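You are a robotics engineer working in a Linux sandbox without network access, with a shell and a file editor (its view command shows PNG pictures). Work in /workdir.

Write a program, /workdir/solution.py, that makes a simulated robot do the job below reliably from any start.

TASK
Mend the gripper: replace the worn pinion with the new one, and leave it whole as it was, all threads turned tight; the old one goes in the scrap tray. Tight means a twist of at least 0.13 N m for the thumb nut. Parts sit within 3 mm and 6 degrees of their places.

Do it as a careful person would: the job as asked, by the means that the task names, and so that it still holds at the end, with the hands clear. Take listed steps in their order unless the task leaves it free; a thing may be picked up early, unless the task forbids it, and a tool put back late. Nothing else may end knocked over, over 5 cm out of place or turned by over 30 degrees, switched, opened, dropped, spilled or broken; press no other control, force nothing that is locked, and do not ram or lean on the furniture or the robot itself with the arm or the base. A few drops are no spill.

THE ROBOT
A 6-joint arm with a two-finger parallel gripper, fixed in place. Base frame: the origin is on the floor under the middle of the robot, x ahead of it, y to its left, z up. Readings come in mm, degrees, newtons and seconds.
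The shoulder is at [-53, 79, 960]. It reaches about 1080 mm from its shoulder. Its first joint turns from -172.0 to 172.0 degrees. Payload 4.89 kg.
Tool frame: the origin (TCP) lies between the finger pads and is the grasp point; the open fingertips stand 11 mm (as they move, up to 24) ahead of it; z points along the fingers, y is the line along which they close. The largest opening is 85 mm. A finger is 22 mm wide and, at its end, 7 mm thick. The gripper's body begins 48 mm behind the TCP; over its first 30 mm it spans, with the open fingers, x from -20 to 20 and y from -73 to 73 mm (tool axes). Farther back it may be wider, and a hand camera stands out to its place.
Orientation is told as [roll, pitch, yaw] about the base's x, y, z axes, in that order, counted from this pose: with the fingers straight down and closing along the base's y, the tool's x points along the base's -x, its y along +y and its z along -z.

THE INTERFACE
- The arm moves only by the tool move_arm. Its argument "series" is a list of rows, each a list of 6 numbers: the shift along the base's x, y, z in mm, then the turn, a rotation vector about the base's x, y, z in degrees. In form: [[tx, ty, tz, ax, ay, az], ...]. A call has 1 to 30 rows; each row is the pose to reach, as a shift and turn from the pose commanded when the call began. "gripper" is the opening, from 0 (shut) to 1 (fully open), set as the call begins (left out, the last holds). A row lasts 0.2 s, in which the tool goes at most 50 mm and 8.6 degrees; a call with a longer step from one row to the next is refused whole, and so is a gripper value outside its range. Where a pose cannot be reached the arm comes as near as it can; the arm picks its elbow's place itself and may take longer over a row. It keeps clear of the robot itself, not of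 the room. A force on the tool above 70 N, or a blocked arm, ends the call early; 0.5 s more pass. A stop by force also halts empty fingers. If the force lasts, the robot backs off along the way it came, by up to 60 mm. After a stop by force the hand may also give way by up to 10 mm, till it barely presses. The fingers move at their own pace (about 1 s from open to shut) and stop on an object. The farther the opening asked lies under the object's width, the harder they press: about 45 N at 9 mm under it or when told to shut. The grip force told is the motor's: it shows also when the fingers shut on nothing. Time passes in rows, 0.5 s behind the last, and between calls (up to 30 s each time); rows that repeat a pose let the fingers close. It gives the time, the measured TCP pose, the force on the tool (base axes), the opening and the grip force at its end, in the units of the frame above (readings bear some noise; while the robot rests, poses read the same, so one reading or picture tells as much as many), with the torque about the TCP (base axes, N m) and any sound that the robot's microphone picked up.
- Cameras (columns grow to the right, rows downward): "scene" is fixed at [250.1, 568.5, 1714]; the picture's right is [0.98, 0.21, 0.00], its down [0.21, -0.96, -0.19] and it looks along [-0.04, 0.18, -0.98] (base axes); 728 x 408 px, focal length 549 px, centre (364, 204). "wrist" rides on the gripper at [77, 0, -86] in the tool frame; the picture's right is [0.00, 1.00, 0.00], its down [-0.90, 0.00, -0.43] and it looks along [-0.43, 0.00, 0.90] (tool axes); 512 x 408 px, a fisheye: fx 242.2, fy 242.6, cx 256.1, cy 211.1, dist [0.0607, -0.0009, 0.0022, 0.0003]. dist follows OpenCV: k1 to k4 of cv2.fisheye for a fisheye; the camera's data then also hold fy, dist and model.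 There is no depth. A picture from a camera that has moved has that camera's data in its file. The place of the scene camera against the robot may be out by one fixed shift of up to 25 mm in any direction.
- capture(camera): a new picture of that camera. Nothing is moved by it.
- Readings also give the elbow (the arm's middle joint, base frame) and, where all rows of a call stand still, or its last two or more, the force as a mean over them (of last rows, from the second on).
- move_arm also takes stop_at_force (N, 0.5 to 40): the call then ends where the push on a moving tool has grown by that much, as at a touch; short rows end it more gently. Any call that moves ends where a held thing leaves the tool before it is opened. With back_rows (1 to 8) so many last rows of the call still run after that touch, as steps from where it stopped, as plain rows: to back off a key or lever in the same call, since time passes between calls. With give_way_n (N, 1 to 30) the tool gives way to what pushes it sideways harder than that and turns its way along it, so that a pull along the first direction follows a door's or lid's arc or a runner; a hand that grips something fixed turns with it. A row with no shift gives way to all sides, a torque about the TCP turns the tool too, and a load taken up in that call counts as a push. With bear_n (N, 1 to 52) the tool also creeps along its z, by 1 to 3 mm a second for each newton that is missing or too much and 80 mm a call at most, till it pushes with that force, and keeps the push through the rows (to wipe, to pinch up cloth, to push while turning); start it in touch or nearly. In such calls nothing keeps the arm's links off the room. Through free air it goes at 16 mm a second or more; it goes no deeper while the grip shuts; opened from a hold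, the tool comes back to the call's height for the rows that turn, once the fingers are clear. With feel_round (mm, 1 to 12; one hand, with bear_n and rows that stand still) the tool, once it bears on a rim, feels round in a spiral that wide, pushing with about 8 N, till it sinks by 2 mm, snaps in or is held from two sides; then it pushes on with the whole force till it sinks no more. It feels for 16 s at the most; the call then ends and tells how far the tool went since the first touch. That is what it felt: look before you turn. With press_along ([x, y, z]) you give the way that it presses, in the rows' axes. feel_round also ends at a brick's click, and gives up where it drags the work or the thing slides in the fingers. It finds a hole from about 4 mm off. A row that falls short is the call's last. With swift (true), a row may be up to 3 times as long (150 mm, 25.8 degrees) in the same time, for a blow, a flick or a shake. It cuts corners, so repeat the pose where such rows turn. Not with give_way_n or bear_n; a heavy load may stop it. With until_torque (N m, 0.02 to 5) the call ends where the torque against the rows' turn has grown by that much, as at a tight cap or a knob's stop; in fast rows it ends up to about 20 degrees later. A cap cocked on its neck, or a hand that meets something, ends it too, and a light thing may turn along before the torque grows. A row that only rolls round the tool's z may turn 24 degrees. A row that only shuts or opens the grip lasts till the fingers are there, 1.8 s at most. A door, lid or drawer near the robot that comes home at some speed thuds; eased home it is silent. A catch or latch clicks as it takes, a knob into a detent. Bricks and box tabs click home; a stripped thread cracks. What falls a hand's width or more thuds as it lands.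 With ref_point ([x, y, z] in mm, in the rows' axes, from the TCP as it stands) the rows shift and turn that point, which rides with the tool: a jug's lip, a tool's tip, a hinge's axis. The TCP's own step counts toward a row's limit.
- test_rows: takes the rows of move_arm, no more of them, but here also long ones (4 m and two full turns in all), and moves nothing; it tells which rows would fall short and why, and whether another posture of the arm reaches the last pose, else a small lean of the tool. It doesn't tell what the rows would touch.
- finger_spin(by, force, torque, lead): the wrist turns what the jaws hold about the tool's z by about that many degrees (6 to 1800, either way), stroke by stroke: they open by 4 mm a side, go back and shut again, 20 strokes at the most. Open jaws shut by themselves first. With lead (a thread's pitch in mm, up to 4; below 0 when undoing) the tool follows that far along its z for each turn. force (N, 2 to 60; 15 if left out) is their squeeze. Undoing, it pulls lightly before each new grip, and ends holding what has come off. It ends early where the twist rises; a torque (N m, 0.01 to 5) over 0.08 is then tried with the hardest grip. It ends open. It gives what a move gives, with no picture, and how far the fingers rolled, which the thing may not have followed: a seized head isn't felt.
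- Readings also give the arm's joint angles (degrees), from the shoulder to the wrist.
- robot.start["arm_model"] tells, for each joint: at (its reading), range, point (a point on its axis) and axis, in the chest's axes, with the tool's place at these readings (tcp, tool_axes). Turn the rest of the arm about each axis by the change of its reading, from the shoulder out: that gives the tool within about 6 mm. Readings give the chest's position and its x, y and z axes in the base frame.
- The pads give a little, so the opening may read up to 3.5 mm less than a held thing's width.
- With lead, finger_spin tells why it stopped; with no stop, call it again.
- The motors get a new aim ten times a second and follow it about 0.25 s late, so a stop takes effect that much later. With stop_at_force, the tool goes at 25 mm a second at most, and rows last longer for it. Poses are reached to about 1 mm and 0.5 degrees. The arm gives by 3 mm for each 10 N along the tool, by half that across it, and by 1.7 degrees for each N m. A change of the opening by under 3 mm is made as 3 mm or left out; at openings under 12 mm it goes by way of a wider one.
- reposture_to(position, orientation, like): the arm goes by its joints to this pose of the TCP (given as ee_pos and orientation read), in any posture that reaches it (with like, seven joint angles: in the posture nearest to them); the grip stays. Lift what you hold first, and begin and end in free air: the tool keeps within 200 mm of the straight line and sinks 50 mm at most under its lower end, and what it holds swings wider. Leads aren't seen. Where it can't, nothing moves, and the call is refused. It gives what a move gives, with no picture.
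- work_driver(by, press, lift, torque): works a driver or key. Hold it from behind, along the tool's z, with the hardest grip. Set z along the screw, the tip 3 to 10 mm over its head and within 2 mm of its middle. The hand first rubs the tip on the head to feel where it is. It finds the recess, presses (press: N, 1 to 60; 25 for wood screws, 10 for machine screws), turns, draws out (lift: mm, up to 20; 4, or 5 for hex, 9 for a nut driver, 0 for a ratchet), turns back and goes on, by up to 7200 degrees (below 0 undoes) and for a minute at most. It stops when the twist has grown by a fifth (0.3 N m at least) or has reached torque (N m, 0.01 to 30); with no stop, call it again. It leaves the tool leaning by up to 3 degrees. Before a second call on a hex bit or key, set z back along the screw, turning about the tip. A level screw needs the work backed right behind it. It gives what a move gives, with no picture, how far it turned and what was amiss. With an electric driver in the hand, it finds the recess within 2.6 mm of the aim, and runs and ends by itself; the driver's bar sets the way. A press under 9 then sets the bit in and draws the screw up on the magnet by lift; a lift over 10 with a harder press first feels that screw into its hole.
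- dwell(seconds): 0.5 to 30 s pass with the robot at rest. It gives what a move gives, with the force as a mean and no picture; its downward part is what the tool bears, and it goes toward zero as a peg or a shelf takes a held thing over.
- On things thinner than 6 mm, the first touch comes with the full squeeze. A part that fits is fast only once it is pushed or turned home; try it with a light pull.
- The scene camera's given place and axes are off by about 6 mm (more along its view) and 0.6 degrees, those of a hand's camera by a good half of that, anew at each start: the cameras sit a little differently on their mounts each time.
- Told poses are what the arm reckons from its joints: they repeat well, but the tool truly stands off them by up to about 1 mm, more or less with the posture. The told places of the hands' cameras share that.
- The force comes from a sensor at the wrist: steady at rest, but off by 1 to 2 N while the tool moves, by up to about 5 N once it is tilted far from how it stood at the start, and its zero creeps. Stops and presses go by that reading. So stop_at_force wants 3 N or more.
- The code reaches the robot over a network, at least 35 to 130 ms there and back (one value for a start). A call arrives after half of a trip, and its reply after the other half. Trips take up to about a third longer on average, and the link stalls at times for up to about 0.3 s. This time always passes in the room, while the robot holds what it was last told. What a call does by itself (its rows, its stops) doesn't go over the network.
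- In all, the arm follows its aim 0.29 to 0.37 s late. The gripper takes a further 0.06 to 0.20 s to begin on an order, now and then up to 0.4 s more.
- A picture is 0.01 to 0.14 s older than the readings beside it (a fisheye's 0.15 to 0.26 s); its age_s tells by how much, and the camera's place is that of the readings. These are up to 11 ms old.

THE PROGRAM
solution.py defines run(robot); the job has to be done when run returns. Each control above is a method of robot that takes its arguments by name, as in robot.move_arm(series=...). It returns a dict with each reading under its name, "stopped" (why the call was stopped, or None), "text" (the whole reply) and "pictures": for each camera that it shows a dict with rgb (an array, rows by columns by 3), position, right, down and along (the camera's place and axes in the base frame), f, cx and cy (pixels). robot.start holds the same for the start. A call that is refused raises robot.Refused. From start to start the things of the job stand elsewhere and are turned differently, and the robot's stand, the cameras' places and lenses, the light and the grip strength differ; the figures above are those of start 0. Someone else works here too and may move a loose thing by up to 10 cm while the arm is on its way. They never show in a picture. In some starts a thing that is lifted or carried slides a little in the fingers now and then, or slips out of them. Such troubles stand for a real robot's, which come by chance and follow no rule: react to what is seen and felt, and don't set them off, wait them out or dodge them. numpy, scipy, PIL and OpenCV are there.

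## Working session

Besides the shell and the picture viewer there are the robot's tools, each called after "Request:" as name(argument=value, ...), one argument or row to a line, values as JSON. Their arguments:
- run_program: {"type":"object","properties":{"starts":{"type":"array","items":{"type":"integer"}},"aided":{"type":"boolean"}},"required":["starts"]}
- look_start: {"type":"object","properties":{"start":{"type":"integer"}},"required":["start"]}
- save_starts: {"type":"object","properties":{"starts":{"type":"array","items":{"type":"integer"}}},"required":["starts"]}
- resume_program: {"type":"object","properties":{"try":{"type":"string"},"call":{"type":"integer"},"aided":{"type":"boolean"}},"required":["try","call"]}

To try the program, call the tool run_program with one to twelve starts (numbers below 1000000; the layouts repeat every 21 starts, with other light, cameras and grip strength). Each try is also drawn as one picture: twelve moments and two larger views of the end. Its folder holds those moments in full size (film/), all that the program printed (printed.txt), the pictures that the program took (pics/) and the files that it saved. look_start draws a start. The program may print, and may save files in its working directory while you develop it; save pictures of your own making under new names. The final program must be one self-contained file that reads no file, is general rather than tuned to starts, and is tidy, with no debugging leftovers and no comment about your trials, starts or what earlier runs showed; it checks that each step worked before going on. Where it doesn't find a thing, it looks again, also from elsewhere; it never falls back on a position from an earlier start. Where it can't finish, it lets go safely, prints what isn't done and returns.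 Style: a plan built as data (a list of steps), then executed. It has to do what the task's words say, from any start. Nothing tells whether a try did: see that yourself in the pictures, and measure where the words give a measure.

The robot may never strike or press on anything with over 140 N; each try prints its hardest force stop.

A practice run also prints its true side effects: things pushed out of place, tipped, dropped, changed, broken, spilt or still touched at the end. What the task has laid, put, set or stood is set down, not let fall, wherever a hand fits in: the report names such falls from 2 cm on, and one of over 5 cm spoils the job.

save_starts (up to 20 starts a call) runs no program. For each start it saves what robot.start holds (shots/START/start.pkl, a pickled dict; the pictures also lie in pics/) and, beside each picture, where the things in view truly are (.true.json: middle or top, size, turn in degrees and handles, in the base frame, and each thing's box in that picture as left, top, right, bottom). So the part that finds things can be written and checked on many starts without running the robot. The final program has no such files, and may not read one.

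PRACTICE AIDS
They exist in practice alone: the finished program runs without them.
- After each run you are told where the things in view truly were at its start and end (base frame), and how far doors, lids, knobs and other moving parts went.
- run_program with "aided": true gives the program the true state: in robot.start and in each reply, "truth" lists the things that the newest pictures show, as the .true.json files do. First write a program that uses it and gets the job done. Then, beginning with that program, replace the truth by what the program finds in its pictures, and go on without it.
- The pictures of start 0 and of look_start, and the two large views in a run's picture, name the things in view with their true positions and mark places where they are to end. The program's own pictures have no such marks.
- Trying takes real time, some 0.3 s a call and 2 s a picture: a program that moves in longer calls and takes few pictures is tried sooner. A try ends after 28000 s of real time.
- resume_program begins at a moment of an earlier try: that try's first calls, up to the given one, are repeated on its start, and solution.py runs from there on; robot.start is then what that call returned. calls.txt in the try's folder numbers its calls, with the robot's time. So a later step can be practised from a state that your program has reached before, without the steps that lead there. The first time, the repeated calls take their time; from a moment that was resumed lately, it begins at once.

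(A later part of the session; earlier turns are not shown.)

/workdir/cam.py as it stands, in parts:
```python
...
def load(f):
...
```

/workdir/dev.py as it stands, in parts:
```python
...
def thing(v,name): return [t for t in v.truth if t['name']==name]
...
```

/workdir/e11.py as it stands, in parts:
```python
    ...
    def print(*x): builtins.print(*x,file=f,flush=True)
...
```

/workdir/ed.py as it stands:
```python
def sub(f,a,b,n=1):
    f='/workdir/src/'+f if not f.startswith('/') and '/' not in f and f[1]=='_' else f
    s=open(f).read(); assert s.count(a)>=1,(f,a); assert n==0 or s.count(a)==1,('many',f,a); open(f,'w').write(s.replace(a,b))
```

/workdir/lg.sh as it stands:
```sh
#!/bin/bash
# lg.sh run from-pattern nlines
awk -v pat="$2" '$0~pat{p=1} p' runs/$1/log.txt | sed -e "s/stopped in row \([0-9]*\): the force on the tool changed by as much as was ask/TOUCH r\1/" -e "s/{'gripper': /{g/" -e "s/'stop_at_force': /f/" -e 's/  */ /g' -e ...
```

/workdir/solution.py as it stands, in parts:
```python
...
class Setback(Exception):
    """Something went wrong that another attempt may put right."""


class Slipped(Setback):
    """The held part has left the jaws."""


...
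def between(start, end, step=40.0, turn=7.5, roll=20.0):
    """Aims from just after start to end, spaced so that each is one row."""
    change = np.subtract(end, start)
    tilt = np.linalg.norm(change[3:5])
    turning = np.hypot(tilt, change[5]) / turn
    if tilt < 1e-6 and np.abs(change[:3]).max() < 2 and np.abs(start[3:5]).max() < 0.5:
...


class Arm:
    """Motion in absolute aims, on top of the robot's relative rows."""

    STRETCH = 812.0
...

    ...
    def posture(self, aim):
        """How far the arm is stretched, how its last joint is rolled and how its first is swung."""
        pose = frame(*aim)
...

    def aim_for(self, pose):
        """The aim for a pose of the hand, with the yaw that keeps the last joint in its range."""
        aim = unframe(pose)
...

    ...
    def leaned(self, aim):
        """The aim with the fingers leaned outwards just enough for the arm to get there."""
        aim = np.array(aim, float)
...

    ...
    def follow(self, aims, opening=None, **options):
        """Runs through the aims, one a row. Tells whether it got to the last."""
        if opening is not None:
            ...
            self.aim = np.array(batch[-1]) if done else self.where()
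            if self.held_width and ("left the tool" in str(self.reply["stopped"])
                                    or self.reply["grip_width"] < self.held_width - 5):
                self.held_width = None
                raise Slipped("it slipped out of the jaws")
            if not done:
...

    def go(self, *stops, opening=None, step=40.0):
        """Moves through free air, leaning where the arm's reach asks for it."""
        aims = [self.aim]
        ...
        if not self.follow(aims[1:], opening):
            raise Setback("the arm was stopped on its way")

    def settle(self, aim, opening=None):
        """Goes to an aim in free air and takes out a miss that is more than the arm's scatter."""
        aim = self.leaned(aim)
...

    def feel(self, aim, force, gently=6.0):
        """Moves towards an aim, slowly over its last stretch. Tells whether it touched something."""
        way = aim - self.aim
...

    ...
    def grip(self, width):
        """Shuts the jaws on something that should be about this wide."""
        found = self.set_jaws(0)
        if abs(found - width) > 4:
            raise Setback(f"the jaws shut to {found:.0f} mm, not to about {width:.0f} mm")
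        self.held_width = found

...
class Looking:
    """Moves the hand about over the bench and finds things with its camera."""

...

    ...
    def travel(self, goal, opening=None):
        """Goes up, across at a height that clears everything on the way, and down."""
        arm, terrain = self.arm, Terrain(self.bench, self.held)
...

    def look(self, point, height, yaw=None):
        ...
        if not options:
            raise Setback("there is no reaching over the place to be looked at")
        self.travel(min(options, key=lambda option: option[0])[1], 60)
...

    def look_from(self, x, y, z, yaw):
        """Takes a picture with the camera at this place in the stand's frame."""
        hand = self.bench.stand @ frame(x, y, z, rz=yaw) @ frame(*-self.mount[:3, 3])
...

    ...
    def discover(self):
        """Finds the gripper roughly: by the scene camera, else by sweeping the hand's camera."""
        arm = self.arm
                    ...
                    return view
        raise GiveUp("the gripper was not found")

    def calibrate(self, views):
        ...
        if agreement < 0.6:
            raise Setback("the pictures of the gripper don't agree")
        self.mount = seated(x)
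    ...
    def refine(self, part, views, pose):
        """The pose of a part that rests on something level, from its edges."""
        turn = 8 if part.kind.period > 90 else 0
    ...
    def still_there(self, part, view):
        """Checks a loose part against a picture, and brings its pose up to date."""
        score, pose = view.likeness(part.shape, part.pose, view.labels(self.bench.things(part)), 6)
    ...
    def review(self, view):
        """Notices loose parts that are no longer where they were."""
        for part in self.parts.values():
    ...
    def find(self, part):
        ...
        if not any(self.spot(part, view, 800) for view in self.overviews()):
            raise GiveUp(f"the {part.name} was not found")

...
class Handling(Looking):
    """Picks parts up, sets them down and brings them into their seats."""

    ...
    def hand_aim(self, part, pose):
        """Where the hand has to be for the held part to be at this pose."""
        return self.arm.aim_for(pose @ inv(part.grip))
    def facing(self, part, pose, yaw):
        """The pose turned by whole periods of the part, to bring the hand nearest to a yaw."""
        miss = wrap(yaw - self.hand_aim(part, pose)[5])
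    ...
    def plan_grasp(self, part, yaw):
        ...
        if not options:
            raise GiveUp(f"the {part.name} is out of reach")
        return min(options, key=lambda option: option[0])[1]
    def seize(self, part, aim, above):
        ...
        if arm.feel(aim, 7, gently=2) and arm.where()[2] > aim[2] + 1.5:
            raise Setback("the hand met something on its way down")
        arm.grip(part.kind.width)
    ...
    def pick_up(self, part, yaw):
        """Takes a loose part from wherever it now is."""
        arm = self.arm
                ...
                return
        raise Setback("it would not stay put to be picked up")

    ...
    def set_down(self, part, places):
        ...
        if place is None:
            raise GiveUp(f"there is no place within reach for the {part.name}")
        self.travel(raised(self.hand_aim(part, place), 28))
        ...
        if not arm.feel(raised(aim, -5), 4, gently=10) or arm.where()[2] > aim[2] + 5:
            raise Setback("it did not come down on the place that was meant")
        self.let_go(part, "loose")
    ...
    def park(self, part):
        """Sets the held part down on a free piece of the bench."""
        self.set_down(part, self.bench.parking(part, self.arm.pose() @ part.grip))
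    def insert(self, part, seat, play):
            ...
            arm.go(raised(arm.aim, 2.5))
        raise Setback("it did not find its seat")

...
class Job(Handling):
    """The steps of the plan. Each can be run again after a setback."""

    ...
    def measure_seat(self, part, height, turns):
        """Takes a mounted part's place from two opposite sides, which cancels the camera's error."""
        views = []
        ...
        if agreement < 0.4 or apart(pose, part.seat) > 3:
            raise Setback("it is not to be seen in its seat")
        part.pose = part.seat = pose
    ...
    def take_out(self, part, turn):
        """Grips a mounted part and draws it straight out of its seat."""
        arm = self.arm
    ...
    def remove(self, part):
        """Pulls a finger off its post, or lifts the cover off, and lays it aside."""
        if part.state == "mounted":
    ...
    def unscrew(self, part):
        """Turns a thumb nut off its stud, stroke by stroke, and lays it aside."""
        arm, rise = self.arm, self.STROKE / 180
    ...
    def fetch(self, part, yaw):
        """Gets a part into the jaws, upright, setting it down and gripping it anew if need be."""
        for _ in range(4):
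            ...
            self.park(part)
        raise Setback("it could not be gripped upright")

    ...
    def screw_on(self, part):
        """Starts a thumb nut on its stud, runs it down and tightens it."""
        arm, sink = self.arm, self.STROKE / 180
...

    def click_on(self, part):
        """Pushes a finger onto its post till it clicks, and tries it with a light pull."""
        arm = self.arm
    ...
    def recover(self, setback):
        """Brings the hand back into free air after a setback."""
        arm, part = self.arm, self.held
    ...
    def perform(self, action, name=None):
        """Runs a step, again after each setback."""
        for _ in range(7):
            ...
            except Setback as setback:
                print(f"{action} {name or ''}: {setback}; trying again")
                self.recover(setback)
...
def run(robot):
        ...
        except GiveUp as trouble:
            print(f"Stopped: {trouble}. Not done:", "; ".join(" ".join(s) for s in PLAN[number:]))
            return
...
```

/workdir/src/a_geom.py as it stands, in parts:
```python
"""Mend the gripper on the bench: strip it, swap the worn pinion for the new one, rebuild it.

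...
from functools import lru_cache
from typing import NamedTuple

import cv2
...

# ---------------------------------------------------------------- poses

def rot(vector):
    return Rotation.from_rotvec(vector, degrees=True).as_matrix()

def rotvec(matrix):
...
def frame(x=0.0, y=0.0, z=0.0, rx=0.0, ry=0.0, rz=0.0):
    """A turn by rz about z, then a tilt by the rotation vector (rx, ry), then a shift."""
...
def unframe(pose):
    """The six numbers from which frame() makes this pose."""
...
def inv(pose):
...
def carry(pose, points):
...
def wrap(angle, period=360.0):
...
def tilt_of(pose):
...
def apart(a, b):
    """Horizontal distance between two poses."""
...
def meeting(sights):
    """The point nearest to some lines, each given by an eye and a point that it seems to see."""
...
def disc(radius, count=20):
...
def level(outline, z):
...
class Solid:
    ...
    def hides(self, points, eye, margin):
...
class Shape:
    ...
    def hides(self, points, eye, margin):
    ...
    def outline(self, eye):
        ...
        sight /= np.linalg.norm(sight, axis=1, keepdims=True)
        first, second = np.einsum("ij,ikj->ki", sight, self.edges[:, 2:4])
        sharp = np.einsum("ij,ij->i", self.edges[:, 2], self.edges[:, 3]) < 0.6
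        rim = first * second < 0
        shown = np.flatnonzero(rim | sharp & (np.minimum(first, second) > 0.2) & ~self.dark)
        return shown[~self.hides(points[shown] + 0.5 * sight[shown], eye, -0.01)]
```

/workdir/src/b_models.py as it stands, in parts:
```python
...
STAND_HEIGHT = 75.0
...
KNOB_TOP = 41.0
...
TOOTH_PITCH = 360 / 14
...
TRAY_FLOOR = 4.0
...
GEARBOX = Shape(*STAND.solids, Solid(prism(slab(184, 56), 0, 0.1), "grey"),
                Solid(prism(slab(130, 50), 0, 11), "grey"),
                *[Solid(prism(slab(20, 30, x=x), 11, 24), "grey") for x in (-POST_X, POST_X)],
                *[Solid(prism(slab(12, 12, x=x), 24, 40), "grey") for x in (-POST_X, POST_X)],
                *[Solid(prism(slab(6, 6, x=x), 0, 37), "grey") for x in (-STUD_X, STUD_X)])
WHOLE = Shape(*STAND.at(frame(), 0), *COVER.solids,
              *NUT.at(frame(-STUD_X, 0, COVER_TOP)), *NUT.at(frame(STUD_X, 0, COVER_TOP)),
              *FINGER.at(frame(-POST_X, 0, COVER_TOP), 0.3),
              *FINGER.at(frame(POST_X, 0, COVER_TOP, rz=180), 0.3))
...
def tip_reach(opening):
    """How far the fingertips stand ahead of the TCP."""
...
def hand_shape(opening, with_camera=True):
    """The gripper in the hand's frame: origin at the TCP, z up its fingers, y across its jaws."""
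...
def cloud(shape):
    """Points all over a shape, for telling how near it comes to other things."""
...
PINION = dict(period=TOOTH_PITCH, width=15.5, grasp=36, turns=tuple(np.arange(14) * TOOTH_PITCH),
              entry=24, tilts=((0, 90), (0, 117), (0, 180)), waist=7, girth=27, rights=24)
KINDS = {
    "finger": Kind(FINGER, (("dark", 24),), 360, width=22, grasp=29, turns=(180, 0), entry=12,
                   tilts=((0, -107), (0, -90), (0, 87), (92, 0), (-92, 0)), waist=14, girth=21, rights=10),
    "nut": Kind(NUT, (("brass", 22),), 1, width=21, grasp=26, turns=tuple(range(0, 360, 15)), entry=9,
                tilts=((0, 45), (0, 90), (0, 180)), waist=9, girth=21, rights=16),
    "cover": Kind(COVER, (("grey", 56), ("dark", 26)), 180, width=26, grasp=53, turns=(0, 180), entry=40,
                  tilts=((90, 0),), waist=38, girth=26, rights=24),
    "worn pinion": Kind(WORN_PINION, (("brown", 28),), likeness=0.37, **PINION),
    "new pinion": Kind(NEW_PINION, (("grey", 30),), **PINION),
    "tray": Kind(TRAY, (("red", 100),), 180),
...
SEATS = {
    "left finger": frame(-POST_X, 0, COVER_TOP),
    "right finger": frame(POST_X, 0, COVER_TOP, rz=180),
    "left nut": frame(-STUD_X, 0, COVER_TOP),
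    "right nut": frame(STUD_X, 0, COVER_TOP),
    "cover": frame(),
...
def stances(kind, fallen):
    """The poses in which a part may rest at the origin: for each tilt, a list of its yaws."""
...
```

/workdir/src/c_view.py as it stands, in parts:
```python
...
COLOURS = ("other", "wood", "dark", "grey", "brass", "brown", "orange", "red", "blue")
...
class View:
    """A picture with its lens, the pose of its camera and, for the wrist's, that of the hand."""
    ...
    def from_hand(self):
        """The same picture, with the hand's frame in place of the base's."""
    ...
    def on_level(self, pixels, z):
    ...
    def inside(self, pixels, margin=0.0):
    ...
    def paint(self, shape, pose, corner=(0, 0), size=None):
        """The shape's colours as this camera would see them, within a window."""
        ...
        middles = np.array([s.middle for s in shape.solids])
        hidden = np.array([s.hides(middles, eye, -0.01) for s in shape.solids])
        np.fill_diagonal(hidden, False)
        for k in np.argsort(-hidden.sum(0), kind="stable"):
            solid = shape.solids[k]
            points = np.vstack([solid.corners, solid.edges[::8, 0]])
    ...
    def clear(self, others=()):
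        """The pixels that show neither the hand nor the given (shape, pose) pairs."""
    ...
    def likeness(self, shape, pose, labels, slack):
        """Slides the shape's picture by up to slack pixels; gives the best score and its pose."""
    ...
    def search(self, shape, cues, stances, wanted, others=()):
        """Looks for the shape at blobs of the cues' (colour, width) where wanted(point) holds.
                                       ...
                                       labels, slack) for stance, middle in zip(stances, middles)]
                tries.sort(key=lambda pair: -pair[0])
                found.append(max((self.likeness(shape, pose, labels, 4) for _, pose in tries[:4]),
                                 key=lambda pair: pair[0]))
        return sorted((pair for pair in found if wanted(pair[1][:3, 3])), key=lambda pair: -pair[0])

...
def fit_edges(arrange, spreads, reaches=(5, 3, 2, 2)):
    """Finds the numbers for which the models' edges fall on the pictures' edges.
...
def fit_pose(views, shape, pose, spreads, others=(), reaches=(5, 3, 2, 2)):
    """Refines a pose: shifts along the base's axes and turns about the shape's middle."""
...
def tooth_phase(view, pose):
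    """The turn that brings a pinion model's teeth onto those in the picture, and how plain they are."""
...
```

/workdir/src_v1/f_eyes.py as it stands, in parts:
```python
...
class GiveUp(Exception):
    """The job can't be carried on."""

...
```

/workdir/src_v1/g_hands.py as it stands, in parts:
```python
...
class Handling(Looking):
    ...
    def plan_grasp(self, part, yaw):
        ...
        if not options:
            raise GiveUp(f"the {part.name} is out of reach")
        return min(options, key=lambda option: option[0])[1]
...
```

```bash
cd /workdir; ./lg.sh 018_start1 "STEP..'screw_on" 82 | cut -c1-200 | tail -66; ls runs/018_start1 | grep -v pkl; python3 - <<'E'
import pickle
d=pickle.load(open('shots/0/start.pkl','rb')); print(d.keys()); print(d['text'][:1200])
E
```

```text
 665.1 #421 n10 {} [131.3 870.5 901.5] [0.2 -0.3 -123.9] F [-0.9 0.6 -0.1] Mz 0.0 w 20.4 
 666.2 pic 047
 666.2 fit [ 0. 0.02 0.1 0. -0.16 -0. ] agree 0.67
 666.2 > inspect left nut held [ -0.26 -0.03 -25.63 -0.19 -0.03 75.1 ] err [-0.78 0.53 0.69] dyaw 0.2 true [132. 870. 883.] y77.0 t0
 667.3 #424 n1 {} [130.9 870.0 881.8] [0.1 -0.3 -123.9] F [0.0 0.9 0.4] Mz 0.0 w 20.4 
 669.9 #425 n15 {f5} [131.3 869.7 875.2] [0.2 -0.3 -123.9] F [-0.6 0.6 1.0] Mz -0.01 w 20.4 TOUCH r10
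 669.9 > insert 6.397786666727711 left nut held [ -0.26 -0.03 -25.63 -0.19 -0.03 75.1 ] err [-0.56 -0.19 1.09] dyaw 0.2 true [132. 870. 856.] y77.0 t0
 673.8 #426 n16 {} [131.5 869.7 874.1] [0.2 -0.1 -84.2] F [1.5 -1.7 3.5] Mz 0.02 w 20.4 
 675.6 #427 n1 {g34} [131.5 869.7 874.1] [0.1 -0.1 -84.4] F [-0.36 0.87 0.65] Mz 0.01 w 34.4 
 675.6 > let_go left nut mounted [131.54 869.92 848.47 -0.13 -0.02 -9.1 ] err [-0.47 -0.06 0.99] dyaw -0.1 true [132. 870. 855.] y117.0 t0
 676.5 #428 n1 {} [130.7 870.4 873.4] [0.1 -0.1 -83.9] F [-0.5 1.5 0.5] Mz 0.0 w 34.4 
 683.2 #429 n30 {g31} [130.7 870.1 873.4] [0.0 0.0 139.5] F [-0.6 0.9 0.2] Mz -0.01 w 31.2 
 686.5 #430 n13 {} [130.7 870.1 873.3] [-0.1 0.1 -123.5] F [-0.2 1.1 0.2] Mz 0.01 w 31.2 
 688.0 #431 n1 {g0} [131.3 869.9 873.2] [0.1 0.1 -123.6] F [0.86 0.02 0.25] Mz -0.01 w 20.8 
 692.2 #432 n16 {'until_torque': 0.08} [131.4 869.8 872.0] [0.0 -0.1 -83.2] F [1.8 -2.5 0.6] Mz 0.02 w 20.4 
 693.3 #433 n1 {g31} [130.4 870.6 872.1] [0.0 -0.1 -83.7] F [0.19 0.21 0.16] Mz 0.02 w 31.2 
 694.2 #434 n1 {} [130.7 870.7 873.2] [0.0 -0.1 -83.7] F [-0.7 0.9 -0.2] Mz 0.01 w 31.2 
 698.3 #435 n16 {g31} [131.2 870.0 872.4] [0.0 0.3 -123.6] F [-0.6 0.2 0.4] Mz 0.0 w 31.2 
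 699.8 #436 n1 {g0} [131.6 869.9 872.7] [0.1 0.3 -123.6] F [0.44 -0.05 0.15] Mz 0.0 w 21.1 
 704.5 #437 n16 {'until_torque': 0.08} [131.4 870.0 871.7] [-0.1 0.2 -83.5] F [0.2 1.1 0.5] Mz 0.02 w 20.4 
 705.8 #438 n1 {g31} [131.4 870.0 871.7] [-0.1 0.2 -83.5] F [-0.03 0.82 0.19] Mz 0.01 w 31.2 
 706.7 #439 n1 {} [131.4 870.0 871.7] [-0.1 0.2 -83.5] F [0.0 1.0 0.4] Mz 0.01 w 31.2 
 710.6 #440 n16 {g31} [131.0 870.2 871.9] [-0.2 0.0 -123.5] F [-0.1 0.5 0.7] Mz 0.0 w 31.2 
 711.9 #441 n1 {g0} [131.7 870.0 872.1] [-0.2 0.0 -123.6] F [0.93 -0.12 0.75] Mz -0.03 w 21.1 
 717.0 #442 n16 {'until_torque': 0.08} [131.5 870.3 871.0] [0.0 0.2 -83.6] F [-0.2 0.8 3.3] Mz 0.02 w 20.4 
 718.0 #443 n1 {g31} [131.0 870.4 870.5] [0.0 0.2 -83.7] F [-0.39 0.55 1.27] Mz 0.0 w 31.2 
 718.9 #444 n1 {} [131.1 870.4 870.6] [0.0 0.2 -83.7] F [-0.8 0.5 0.2] Mz 0.01 w 31.2 
 722.8 #445 n16 {g31} [131.2 870.4 870.8] [-0.1 0.4 -123.3] F [-0.5 0.9 0.2] Mz 0.0 w 31.2 
 723.7 #446 n1 {} [130.9 870.4 870.7] [-0.1 -0.2 -123.5] F [-0.7 0.7 0.6] Mz 0.02 w 31.2 
 725.2 #447 n1 {g0} [131.7 870.3 871.2] [0.5 -0.2 -123.5] F [0.65 0.67 0.76] Mz -0.02 w 21.1 
 729.5 #448 n16 {'until_torque': 0.08} [131.4 869.6 870.2] [0.0 0.0 -83.5] F [-0.9 0.9 0.6] Mz -0.01 w 20.4 
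 730.6 #449 n1 {g31} [131.4 869.6 870.2] [0.0 0.0 -83.5] F [-0.2 0.81 0.52] Mz 0.01 w 31.6 
 731.5 #450 n1 {} [131.4 869.9 871.2] [0.0 0.0 -83.5] F [-0.1 0.9 0.2] Mz 0.01 w 31.6 
 735.4 #451 n16 {g31} [131.5 870.1 871.0] [0.3 -0.2 -123.5] F [-0.5 0.4 0.2] Mz 0.0 w 31.6 
 736.8 #452 n1 {g0} [131.5 870.2 871.1] [0.4 -0.1 -123.6] F [-0.64 0.68 0.07] Mz 0.0 w 21.1 
 741.1 #453 n16 {'until_torque': 0.08} [131.3 870.0 870.5] [0.1 -0.2 -83.6] F [0.0 1.3 2.7] Mz 0.03 w 20.4 
 742.2 #454 n1 {g31} [131.3 869.8 869.3] [0.1 -0.2 -83.7] F [-0.22 1.07 0.91] Mz 0.0 w 31.6 
 743.1 #455 n1 {} [131.4 870.0 870.4] [0.1 -0.2 -83.7] F [-0.4 1.0 0.4] Mz 0.0 w 31.6 
 747.0 #456 n16 {g31} [131.2 869.8 871.0] [0.3 -0.3 -123.4] F [-0.1 0.9 0.3] Mz 0.0 w 31.6 
 747.9 #457 n1 {} [131.7 870.3 870.5] [-0.1 0.2 -123.6] F [-0.2 0.3 0.0] Mz 0.0 w 31.6 
 749.4 #458 n1 {g0} [131.5 870.1 870.8] [-0.1 0.2 -123.6] F [0.22 0.32 0.22] Mz -0.01 w 21.1 
 753.9 #459 n16 {'until_torque': 0.08} [131.1 870.0 870.1] [-0.1 0.0 -46.8] F [0.1 1.2 1.2] Mz -0.13 w 20.4 stopped in row 16: the torque grew by the amount asked; the commanded 
 755.4 #460 n1 {g31} [131.1 870.0 870.1] [-0.1 0.0 -46.4] F [-0.19 0.82 0.4] Mz 0.0 w 31.2 
 762.1 #461 n30 {} [131.2 869.9 870.3] [0.2 0.1 177.1] F [-0.1 1.1 0.3] Mz 0.02 w 31.2 
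 764.4 #462 n8 {} [130.9 869.7 870.2] [0.0 -0.2 -123.0] F [-0.3 0.9 -0.2] Mz 0.01 w 31.2 
 769.2 #466 n1 {g0} [131.3 869.5 870.3] [0.1 -0.2 -123.2] F [0.72 -0.03 0.2] Mz -0.04 w 21.6 
 770.0 #467 n1 {} [131.3 869.5 870.3] [0.1 -0.2 -131.1] F [0.1 0.3 0.6] Mz -0.01 w 20.8 
 770.9 #468 n1 {} [131.2 869.5 870.3] [0.1 -0.2 -138.8] F [0.1 0.7 0.8] Mz 0.16 w 20.4 
 771.8 #469 n1 {} [131.2 869.5 870.3] [0.0 -0.2 -142.7] F [-0.2 1.0 0.2] Mz 0.2 w 20.4 
 772.7 #470 n1 {} [131.2 869.5 870.3] [0.0 -0.2 -146.6] F [-0.4 1.3 -0.1] Mz 0.24 w 20.4 
 773.6 #471 n1 {} [131.1 869.5 870.3] [0.0 -0.2 -150.6] F [-0.1 1.8 -0.1] Mz 0.3 w 20.4 
 777.7 #475 n1 {} [131.3 869.6 870.3] [0.1 -0.3 -154.3] F [-1.9 -1.8 0.1] Mz 0.35 w 20.4 
 781.9 #479 n1 {} [131.1 869.5 870.3] [0.0 0.1 -158.3] F [-0.7 0.2 0.6] Mz 0.47 w 20.4 
 786.5 #483 n1 {g31} [131.2 869.5 870.2] [0.0 0.1 -159.3] F [-0.34 0.76 0.18] Mz 0.01 w 31.6 
 786.5 > tighten True left nut mounted [131.54 869.92 848.47 -0.13 -0.02 -9.1 ] err [-0.47 -0.06 5.99] dyaw -0.1 true [132. 870. 850.] y46.0 t0
 787.6 #484 n2 {} [131.4 870.4 929.6] [0.0 0.1 -159.3] F [-0.4 0.8 -0.3] Mz 0.01 w 31.6 
 787.6 == STEP ('screw_on' 'right nut')
 790.8 #485 n10 {g42} [329.7 755.2 831.2] [0.0 0.3 170.6] F [-0.2 0.6 0.7] Mz 0.02 w 42.4 
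 791.9 pic 048
 791.9 fit [0.18 0.05 0. 0. 0. 0. ] agree 0.78
 791.9 > still_there True right nut loose [330.03 755.03 740.64 0.14 -0.27 -39.9 ] err [-0. 0.02 1.17] dyaw 0.1 true [330. 755. 747.] y69.0 t0
 793.3 #488 n1 {} [329.7 755.1 831.3] [-0.1 0.3 170.6] F [-0.1 0.3 0.8] Mz 0.01 w 42.4 
 794.4 #489 n2 {g34} [329.9 755.4 789.0] [-0.1 0.3 170.6] F [-0.4 0.4 0.7] Mz 0.02 w 34.4 
 796.5 #490 n7 {f7} [329.8 755.3 766.6] [-0.1 0.3 170.6] F [-0.2 0.7 0.8] Mz 0.01 w 34.4 
 798.0 #491 n1 {g0} [329.9 755.3 766.7] [-0.1 0.3 170.5] F [-0.42 0.84 0.78] Mz 0.01 w 0.0 
 798.0 !! seize right nut Setback('the jaws shut to 0 mm not to about 21 mm')
calls.txt
film
film.png
log.txt
pics
printed.txt
solution.py
dict_keys(['stopped', 'text', 'clock', 'ee_pos', 'orientation', 'force', 'moment', 'grip_width', 'gripper_force', 'joint angles', 'elbow', 'chest position', 'chest axes', 'pictures', 'arm_model'])
clock: 0.0
ee_pos: [223.6, 469.3, 1091.7]
orientation: [0.0, 0.0, 0.0]
force: [0.0, 0.0, 0.0]
moment: [0.0, 0.0, 0.0]
grip_width: 85.1
gripper_force: 0.1
joint angles: [55.1, -1.3, 0.0, 98.8, 97.5, 90.0, 55.2]
elbow: [49.0, -4.0, 1385.0]
chest position: [0.2, 0.0, 960.0]
chest axes: [[1.0, 0.0, 0.0], [0.0, 1.0, 0.0], [0.0, 0.0, 1.0]]
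```

```bash
cd /workdir; python3 - <<'E'
from ed import sub
sub('c_view.py','''        hidden = np.array([s.hides(middles, eye, -0.01) for s in shape.solids])
        np.fill_diagonal(hidden, False)
        for k in np.argsort(-hidden.sum(0), kind="stable"):
''','''        behind = np.triu([s.hides(middles, eye, -0.01) for s in shape.solids], 1).any(0)
        for k in np.argsort(np.where(behind, -1, 1) * np.arange(len(middles))):
''')
E
cat > src/d_arm.py <<'E'


# ---------------------------------------------------------------- the arm
# An aim is the six numbers of frame() for the hand; its last, the yaw, may pass a half turn.

class Setback(Exception):
    """Something went wrong that another attempt may put right."""


class Slipped(Setback):
    """The held part has left the jaws."""


class GiveUp(Exception):
    """The job can't be carried on."""


def raised(aim, height):
    return np.add(aim, (0, 0, height, 0, 0, 0))


def rolled(aim, angle):
    return np.add(aim, (0, 0, 0, 0, 0, angle))


def between(start, end, step=40.0, turn=7.5, roll=20.0):
    """Aims from just after start to end, spaced so that each is one row."""
    change = np.subtract(end, start)
    tilt = np.linalg.norm(change[3:5])
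    turning = np.hypot(tilt, change[5]) / turn if tilt < 1e-6 else (tilt + abs(change[5])) / turn
    if tilt < 1e-6 and np.abs(change[:3]).max() < 2:
        turning = abs(change[5]) / roll
    count = int(max(1, np.ceil(max(np.linalg.norm(change[:3]) / step, turning) - 1e-6)))
    return [start + change * (k + 1) / count for k in range(count)]


class Arm:
    """Motion in absolute aims, on top of the robot's relative rows."""

    STRETCH = 812.0
    ROLL = 168.0
    HOUSING = np.vstack([level(disc(55, 10), 0), level(disc(40, 8), -40), [(0, 0, -57)]])

    def __init__(self, robot):
        self.robot, self.reply = robot, robot.start
        chest = np.array(self.reply["chest axes"]).T
        self.shoulder = self.reply["chest position"] + chest @ self.reply["arm_model"]["point"][0]
        self.aim = self.where()
        self.opening = 85.0
        self.held_width = None

    def wrist(self, aim):
        """The middles of the three wrist joints, from the hand's end, and the first joint's swing."""
        pose = frame(*aim)
        last = carry(pose, (0, 0, 242))
        x, y, _ = last - self.shoulder
        swing = np.arctan2(y, x) - np.arcsin(134 / max(np.hypot(x, y), 134))
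        across = np.array([-np.sin(swing), np.cos(swing), 0.0])
        link = np.cross(across, pose[:3, 2])
        middle = last - 100 * link / np.linalg.norm(link)
        return np.array([last, middle, middle - 134 * across]), np.degrees(swing)

    def housings(self, aim):
        """Points on the undersides of the wrist joints' housings."""
        return (self.wrist(aim)[0][:, None] + self.HOUSING).reshape(-1, 3)

    def posture(self, aim):
        """How far the arm is stretched, how its last joint is rolled and how its first is swung."""
        joints, swing = self.wrist(aim)
        x, y, _ = rot([*aim[3:5], 0.0]).T @ (joints[0] - joints[1])
        roll = swing + wrap(np.degrees(np.arctan2(y, x)) - swing) - aim[5]
        return np.linalg.norm(joints[2] - self.shoulder), roll, swing

    def aim_for(self, pose):
        """The aim for a pose of the hand, with the yaw that keeps the last joint in its range."""
        aim = unframe(pose)
        roll = self.posture(aim)[1]
        return rolled(aim, roll - wrap(roll))

    def reaches(self, aim):
        stretch, roll, _ = self.posture(aim)
        return stretch <= self.STRETCH and abs(roll) <= self.ROLL

    def leaned(self, aim):
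        """The aim with the fingers leaned outwards just enough for the arm to get there."""
        aim = np.array(aim, float)
        swing = np.radians(self.posture(aim)[2])
        for _ in range(160):
            if self.posture(aim)[0] <= self.STRETCH:
                break
            aim[3:5] += 0.5 * np.sin(swing), -0.5 * np.cos(swing)
        return aim

    def pose(self):
        pose = frame(*self.reply["ee_pos"])
        pose[:3, :3] = Rotation.from_euler("xyz", self.reply["orientation"], True).as_matrix()
        return pose

    def where(self):
        return self.aim_for(self.pose())

    def heard(self, sound):
        return sound in str(self.reply.get("heard", ""))

    def take(self, reply):
        """Notes a reply, and sees to it that what was held is still there."""
        self.reply = reply
        if self.held_width and ("left the tool" in str(reply["stopped"])
                                or reply["grip_width"] < self.held_width - 9):
            self.held_width, self.aim = None, self.where()
            raise Slipped("it slipped out of the jaws")

    def follow(self, aims, opening=None, **options):
        """Runs through the aims, one a row. Tells whether it got to the last."""
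        if opening is not None:
            self.opening, self.held_width, options["gripper"] = opening, None, opening / 85
        for first in range(0, len(aims), 30):
            start, batch = frame(*self.aim), aims[first:first + 30]
            rows = [[*(aim[:3] - self.aim[:3]), *rotvec(frame(*aim) @ inv(start))] for aim in batch]
            self.take(self.robot.move_arm(series=np.array(rows).tolist(), **options))
            options.pop("gripper", None)
            if self.reply["stopped"] or "out of reach" in self.reply["text"]:
                self.aim = self.where()
                return False
            self.aim = np.array(batch[-1])
        return True

    def go(self, *stops, opening=None, step=40.0):
        """Moves through free air, leaning where the arm's reach asks for it."""
        aims = [self.aim]
        for start, stop in zip((self.aim, *stops), stops):
            for aim in between(start, stop, step):
                aims += between(aims[-1], self.leaned(aim), 1.2 * step, 8.3)
        if not self.follow(aims[1:], opening):
            raise Setback("the arm was stopped on its way")

    def settle(self, aim, opening=None):
        """Goes to an aim in free air and takes out a miss that is more than the arm's scatter."""
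        aim = self.leaned(aim)
        for _ in range(3):
            self.go(aim, opening=opening)
            miss, opening = self.where() - aim, None
            far = np.abs(miss) > (0.9, 0.9, 0.9, 0.38, 0.38, 0.6)
            self.aim = aim + miss * np.where(far, 0.85, (0.3, 0.3, 0.3, 0, 0, 0))
            if not far.any():
                break

    def feel(self, aim, force, gently=6.0):
        """Moves towards an aim, slowly over its last stretch. Tells whether it touched something."""
        way = aim - self.aim
        near = aim - way * min(1.0, gently / max(np.linalg.norm(way[:3]), 1e-6))
        aims = between(self.aim, near, 4.8) + between(near, aim, 1.2)
        return not self.follow(aims, stop_at_force=force)

    def feel_round(self):
        """Bears down lightly and feels round for the place where the held part sinks."""
        self.follow([self.aim] * 2, bear_n=8, feel_round=2)
        self.aim = self.where()

    def rest(self):
        """Stands still for a moment; gives the push on the hand upwards and the torque about z."""
        self.take(self.robot.dwell(seconds=0.5))
        return np.array([self.reply["force"][2], self.reply["moment"][2]])

    def tug(self, height):
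        """Pulls lightly upwards, and tells whether the gripped part held on."""
        self.aim = start = self.where()
        before = self.rest()[0]
        self.follow(between(start, raised(start, height), 1.2))
        pull, rise = before - self.rest()[0], self.where()[2] - start[2]
        self.follow([start])
        return pull > 2 and rise < height - 1

    def set_jaws(self, opening):
        self.follow([self.aim], opening)
        return self.reply["grip_width"]

    def grip(self, width):
        """Shuts the jaws on something that should be about this wide."""
        found = self.set_jaws(0)
        if abs(found - width) > 4:
            raise Setback(f"the jaws shut to {found:.0f} mm, not to about {width:.0f} mm")
        self.held_width = found
E
grep -h "left the tool" runs/01[348]_*/log.txt | cut -c1-260 | head -12; grep -h "Slipped" -B2 runs/01[348]_*/log.txt | cut -c1-220 | head -30; grep -n "slid" runs/013_*/log.txt | cut -c1-200 | head
```

```text
  EV 7 233.5 [303.7, 573.0, 810.1] [0.0, -0.0, -59.0, 145, 0, 0.0, 27.8] stopped in row 2: the held thing left the tool; the commanded pose is now the measured one thud
  EV 5 252.1 [410.3, 537.5, 944.8] [9.0, -12.0, -194.0, -166, 0, 0.0, 27.9] stopped in row 3: the held thing left the tool; the commanded pose is now the measured one thud
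  EV 5 94.6 [-139.5, 570.2, 945.2] [-2.0, -1.0, -194.0, -157, 0, 0.0, 34.8] stopped in row 12: the held thing left the tool; the commanded pose is now the measured one thud
  EV 2 211.4 [-40.1, 619.8, 833.9] [0.0, -1.0, -83.0, -67, 0, 0.0, 28.5] stopped in row 1: the held thing left the tool; the commanded pose is now the measured one None
  EV 3 125.2 [408.7, 608.0, 880.2] [-0.0, 0.0, -128.0, -23, 0, 0.0, 28.8] stopped in row 2: the held thing left the tool; the commanded pose is now the measured one thud
  EV 5 317.8 [-40.1, 630.9, 945.2] [6.0, 12.0, -194.0, 49, 0, 0.0, 21.7] stopped in row 4: the held thing left the tool; the commanded pose is now the measured one thud
  EV 5 128.3 [-40.0, 669.9, 945.0] [5.0, -2.0, -191.0, 158, 0, 0.0, 28.3] stopped in row 3: the held thing left the tool; the commanded pose is now the measured one thud
  EV 5 147.3 [-140.2, 709.8, 945.6] [-18.0, -52.0, -195.0, 158, 0, 0.0, 32.5] stopped in row 3: the held thing left the tool; the commanded pose is now the measured one thud
  EV 6 194.8 [-39.4, 670.1, 879.6] [-0.0, 1.0, -128.0, 158, 0, 0.0, 28.2] stopped in row 2: the held thing left the tool; the commanded pose is now the measured one thud
 360.8       #204 n9 {} [249.8, 659.9, 820.6] [-0.1, 0.1, 0.1] F [0.0, 0.3, 0.2] Mz 0.0 w 0.0 stopped in row 9: the held thing left the tool; the commanded pose is 
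 218.4       #119 n10 {} [59.9, 559.9, 871.7] [-0.3, 0.5, -130.5] F [-0.4, -0.1, 0.9] Mz 0.01 w 0.0 heard: thud | stopped in row 8: the held thing left the tool; the commanded pose is 
 225.6       #120 n8 {} [-40.0, 669.5, 845.3] [-0.5, 0.4, -121.8] F [-0.2, -0.3, 0.7] Mz 0.01 w 0.0 heard: thud | stopped in row 7: the held thing left the tool; the commanded pose is 
 822.4   > inspect  right finger held [   0.46   -0.18  -28.63    0.2    -0.32 -180.  ] err [1.08 0.02 0.36] dyaw -0.2 true [ 78. 560. 773.] y-179.0 t0
 823.9       #471 n14 {} [79.6, 559.5, 901.4] [-0.3, 0.0, 0.8] F [-0.1, -1.2, -1.3] Mz -0.02 w 0.0 stopped in row 4: the held thing left the tool; the commanded pose is 
 823.9   !! insert right finger Slipped('it slipped out of the jaws')grep: runs/013_*/log.txt: No such file or directory
```

```bash
cd /workdir; python3 - <<'E'
from ed import sub
sub('d_arm.py','''    turning = np.hypot(tilt, change[5]) / turn if tilt < 1e-6 else (tilt + abs(change[5])) / turn
    if tilt < 1e-6 and np.abs(change[:3]).max() < 2:
        turning = abs(change[5]) / roll
''','''    only_rolls = tilt < 1e-6 and np.abs(change[:3]).max() < 2
    turning = (tilt + abs(change[5])) / (roll if only_rolls else turn)
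''')
sub('d_arm.py','''        if self.held_width and ("left the tool" in str(reply["stopped"])
                                or reply["grip_width"] < self.held_width - 9):
            self.held_width, self.aim = None, self.where()
''','''        if self.holding and ("left the tool" in str(reply["stopped"]) or reply["grip_width"] < 6):
            self.holding, self.aim = False, self.where()
''')
sub('d_arm.py','self.held_width = None\n\n','self.holding = False\n\n')
sub('d_arm.py','self.opening, self.held_width, options["gripper"] = opening, None, opening / 85','self.opening, self.holding, options["gripper"] = opening, False, opening / 85')
sub('d_arm.py','self.held_width = found','self.holding = True')
sub('b_models.py','waist=7, girth=27, rights=24','waist=8.5, girth=28, rights=24')
sub('b_models.py','waist=9, girth=21, rights=16','waist=10.5, girth=21, rights=22')
sub('b_models.py','waist=38, girth=26','waist=41, girth=26')
E
cat > src/e_bench.py <<'E'


# ---------------------------------------------------------------- the bench

class Part:
    """One thing and what is known of it."""

    def __init__(self, name):
        self.name = name
        self.kind = KINDS[name.removeprefix("left ").removeprefix("right ")]
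        self.shape = self.kind.shape
        self.state = "lost"      # or mounted, held, loose
        self.pose = None         # where it is, or last was
        self.seat = None         # where it belongs in the gripper
        self.grip = None         # its pose in the hand
        self.hold = None         # how it was last gripped
        self.kept = None         # a place on the bench that is kept free for it
        self.fell = False        # it may lie anyhow
        self.laid = False        # it was set down by the hand where it is
        self.turned = 0.0        # how far it has been turned along its thread
        self.misses = []         # poses of the hand from which it could not be gripped

    @property
    def upright(self):
        return tilt_of(self.pose) < 5

    @property
    def bottom(self):
        return carry(self.pose, self.shape.corners)[:, 2].min()


class Bench:
    """Where the gripper's stand and the parts are, and a map of the rest of the bench."""

    CELL = 2.0
    CELLS = 600

    def __init__(self):
        self.parts = {name: Part(name) for name in SEATS}
        self.stand = None
        self.bare = np.zeros((self.CELLS, self.CELLS), bool)
        self.board = ~self.bare
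        self.clutter = np.zeros(self.bare.shape, np.float32)

    @property
    def top(self):
        return self.stand[2, 3] - STAND_HEIGHT

    def set_stand(self, pose):
        self.stand = pose
        for name, part in self.parts.items():
            part.seat = pose @ SEATS[name]
            if name not in ("new pinion", "tray"):
                part.state, part.pose = "mounted", part.seat

    def things(self, skip=None):
        """(shape, pose) of the stand and of every part that is known to stand somewhere."""
        return [(GEARBOX, self.stand)] + [
            (part.shape, part.pose) for part in self.parts.values()
            if part is not skip and part.state in ("mounted", "loose")]

    def cells(self, points):
        """The map's columns and rows under these points."""
        flat = carry(inv(self.stand), points)[..., :2] / self.CELL + self.CELLS / 2
        return np.round(flat).astype(np.int32).clip(0, self.CELLS - 1)

    def under(self, chart, points):
        cells = self.cells(points)
        return chart[cells[..., 1], cells[..., 0]]

    def chart(self, views):
        """Maps the bare wood and, with a generous height, whatever else isn't a known thing."""
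        steps = (np.arange(self.CELLS) - self.CELLS / 2) * self.CELL
        x, y = np.meshgrid(steps, steps)
        points = carry(self.stand, np.dstack([x, y, np.full(x.shape, -STAND_HEIGHT)]))
        wood, foreign = np.zeros((2, *x.shape), bool)
        for view in views:
            pixels = view.pixels(points)
            columns, rows = np.moveaxis(np.round(pixels).astype(int).clip(0, view.size - 1), -1, 0)
            seen = view.inside(pixels) & view.clear(self.things())[rows, columns]
            colours = np.array(COLOURS)[view.colours[rows, columns]]
            wood |= seen & (colours == "wood")
            foreign |= seen & (colours != "wood") & (colours != "brown")
        patches, _ = ndimage.label(ndimage.binary_opening(wood, iterations=2))
        wood = patches == np.bincount(patches[patches > 0]).argmax()
        for shape, pose in self.things()[1:]:
            wood |= self.footprint(shape.corners, pose, 20) & ~foreign
        board = np.zeros(x.shape, np.uint8)
        cv2.fillConvexPoly(board, cv2.convexHull(np.argwhere(wood)[:, ::-1].astype(np.int32)), 1)
        foreign = ndimage.binary_opening(foreign & ~wood & ((board > 0) | (y > 0)), iterations=7)
        depth = ndimage.distance_transform_edt(foreign) * self.CELL
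        self.bare, self.board = wood, board > 0
        self.clutter = (foreign * np.minimum(90 + 2 * depth, 300)).astype(np.float32)

    def footprint(self, corners, pose, margin=0):
        patch = np.zeros(self.bare.shape, np.uint8)
        outline = cv2.convexHull(self.cells(carry(pose, corners)))
        cv2.fillConvexPoly(patch, outline, 1)
        cv2.polylines(patch, [outline], True, 1, max(1, int(2 * margin / self.CELL)))
        return patch > 0

    def heights(self, skip=None):
        """How high things stand over the bench in each cell."""
        heights = self.clutter.copy()
        for shape, pose in self.things(skip):
            for solid in shape.solids:
                patch = self.footprint(solid.corners, pose)
                height = carry(pose, solid.corners)[:, 2].max() - self.top
                heights[patch] = np.maximum(heights[patch], height)
        return heights

    def in_tray(self, point):
        tray = self.parts["tray"]
        return tray.state == "loose" and np.all(np.abs(carry(inv(tray.pose), point)[:2]) < (56, 46))

    def floor_at(self, point):
        """The height of what a small thing at this point lies on: bench, tray or base plate."""
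        if self.in_tray(point):
            return self.top + TRAY_FLOOR
        if np.all(np.abs(carry(inv(self.stand), point)[:2]) < (60, 50)):
            return self.top + 6
        return self.top

    def parking(self, part, pose):
        """Free places for a part that is turned as in this pose: near it, with room all round."""
        heights = self.heights(part)
        for other in self.parts.values():
            if other is not part and other.state == "mounted" and other.kept is not None:
                heights[self.footprint(other.shape.corners, other.kept)] = KNOB_TOP
        rooms = [ndimage.distance_transform_edt(free) * self.CELL
                 for free in (self.bare, heights == 0, heights < 50)]
        wishes = (65, 65 if part.kind is KINDS["finger"] else 40, 70)
        spots = carry(self.stand, [(x, y, -STAND_HEIGHT) for x in range(-400, 401, 20)
                                   for y in range(-220, 101, 15)])
        places = []
        for turn in (0, 45, -45, 90, -90, 135, -135, 180):
            stance = part.shape.rest(frame(rz=turn) @ pose)
            points = spots[:, None] + carry(stance, cloud(part.shape)[::7])
            gaps = np.array([self.under(room, points).min(1) for room in rooms]).T
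            costs = (np.linalg.norm(spots[:, :2] - pose[:2, 3], axis=1)
                     + 6 * np.maximum(wishes - gaps, 0).sum(1) + abs(turn) + 60 * (turn % 90 > 0))
            places += [(costs[k], spots[k], stance) for k in np.flatnonzero(gaps.min(1) > 15)]
        places.sort(key=lambda place: place[0])
        return (frame(*spot) @ stance for _, spot, stance in places[:1200])


class Terrain:
    """Tells how near points come to the things that stand higher than a ground level."""

    GROWTHS = (0, 4, 8, 14, 22)

    def __init__(self, bench, skip=None, ground=0.0):
        self.bench, self.ground = bench, ground
        heights = (bench.heights(skip) + bench.top).astype(np.float32)
        heights[heights < ground + 2] = 0
        self.grown = [cv2.dilate(heights, cv2.getStructuringElement(
            cv2.MORPH_ELLIPSE, (int(2 * growth / bench.CELL) + 1,) * 2)) for growth in self.GROWTHS]

    def clearance(self, points):
        columns, rows = self.bench.cells(points).T
        return min(self.GROWTHS[-1], *(
            max(inner, (points[:, 2] - grown[rows, columns]).min())
            for inner, grown in zip((-100, *self.GROWTHS), self.grown)))

    def headroom(self, points):
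        return (points[..., 2] - self.bench.under(self.grown[3], points)).min()
E
cat > src/f_eyes.py <<'E'


# ---------------------------------------------------------------- looking

class Looking:
    """Moves the hand about over the bench and finds things with its camera."""

    BENCH_GUESS = 740.0

    def __init__(self, robot):
        self.robot, self.arm, self.bench = robot, Arm(robot), Bench()
        self.parts = self.bench.parts
        self.mount = inv(self.arm.pose()) @ View(robot.start["pictures"]["wrist"]).camera
        self.held = None

    @property
    def heading(self):
        return unframe(self.bench.stand)[5]

    def view(self):
        self.arm.rest()
        picture = self.robot.capture(camera="wrist")["pictures"]["wrist"]
        view = View(picture, self.arm.pose(), self.arm.reply["grip_width"])
        view.camera = view.hand @ self.mount
        if self.held:
            view.blockers.append((self.held.shape, view.hand @ self.held.grip))
        return view

    def bulk(self, aim, opening):
        """Points on the hand, on the wrist and on what is held, at this aim."""
        points = cloud(hand_shape(round(opening)))
        if self.held:
            points = np.vstack([cloud(hand_shape(round(self.held.hold.width))),
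                                carry(self.held.grip, cloud(self.held.shape)) - (0, 0, 12)])
        return np.vstack([carry(frame(*aim), points), self.arm.housings(aim)])

    def travel(self, goal, opening=None):
        """Goes up, across at a height that clears everything on the way, and down."""
        arm, terrain = self.arm, Terrain(self.bench, self.held)
        height = max(arm.aim[2], goal[2])
        start, end = raised(arm.aim, height - arm.aim[2]), raised(goal, height - goal[2])
        points = np.vstack([self.bulk(aim, max(arm.opening, opening or 0))
                            for aim in [start] + between(start, end, 12)])
        lift = max(0.0, 15 - terrain.headroom(points))
        if np.linalg.norm(end[:2] - start[:2]) > 30:
            lift = max(lift, self.bench.top + 72 - points[:, 2].min())
        if opening is not None and height + lift > arm.aim[2] + 5:
            arm.go(raised(start, lift))
        arm.go(raised(start, lift), raised(end, lift), goal, opening=opening)

    def look(self, point, height, yaw=None, past=55):
        """Takes a picture with the hand this high over a point and this far past it."""
        arm, terrain = self.arm, Terrain(self.bench, self.held)
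        options = []
        for turn in (0, 30, -30, 60, -60, 90, -90, 135, -135, 180):
            facing = (arm.aim[5] if yaw is None else yaw) + turn
            aim = arm.leaned(arm.aim_for(frame(*point, rz=facing) @ frame(past, 0, height)))
            lift = max(0, 15 - terrain.headroom(self.bulk(aim, 60)))
            if arm.reaches(aim):
                options.append((lift + 0.5 * abs(turn), raised(aim, lift)))
        if not options:
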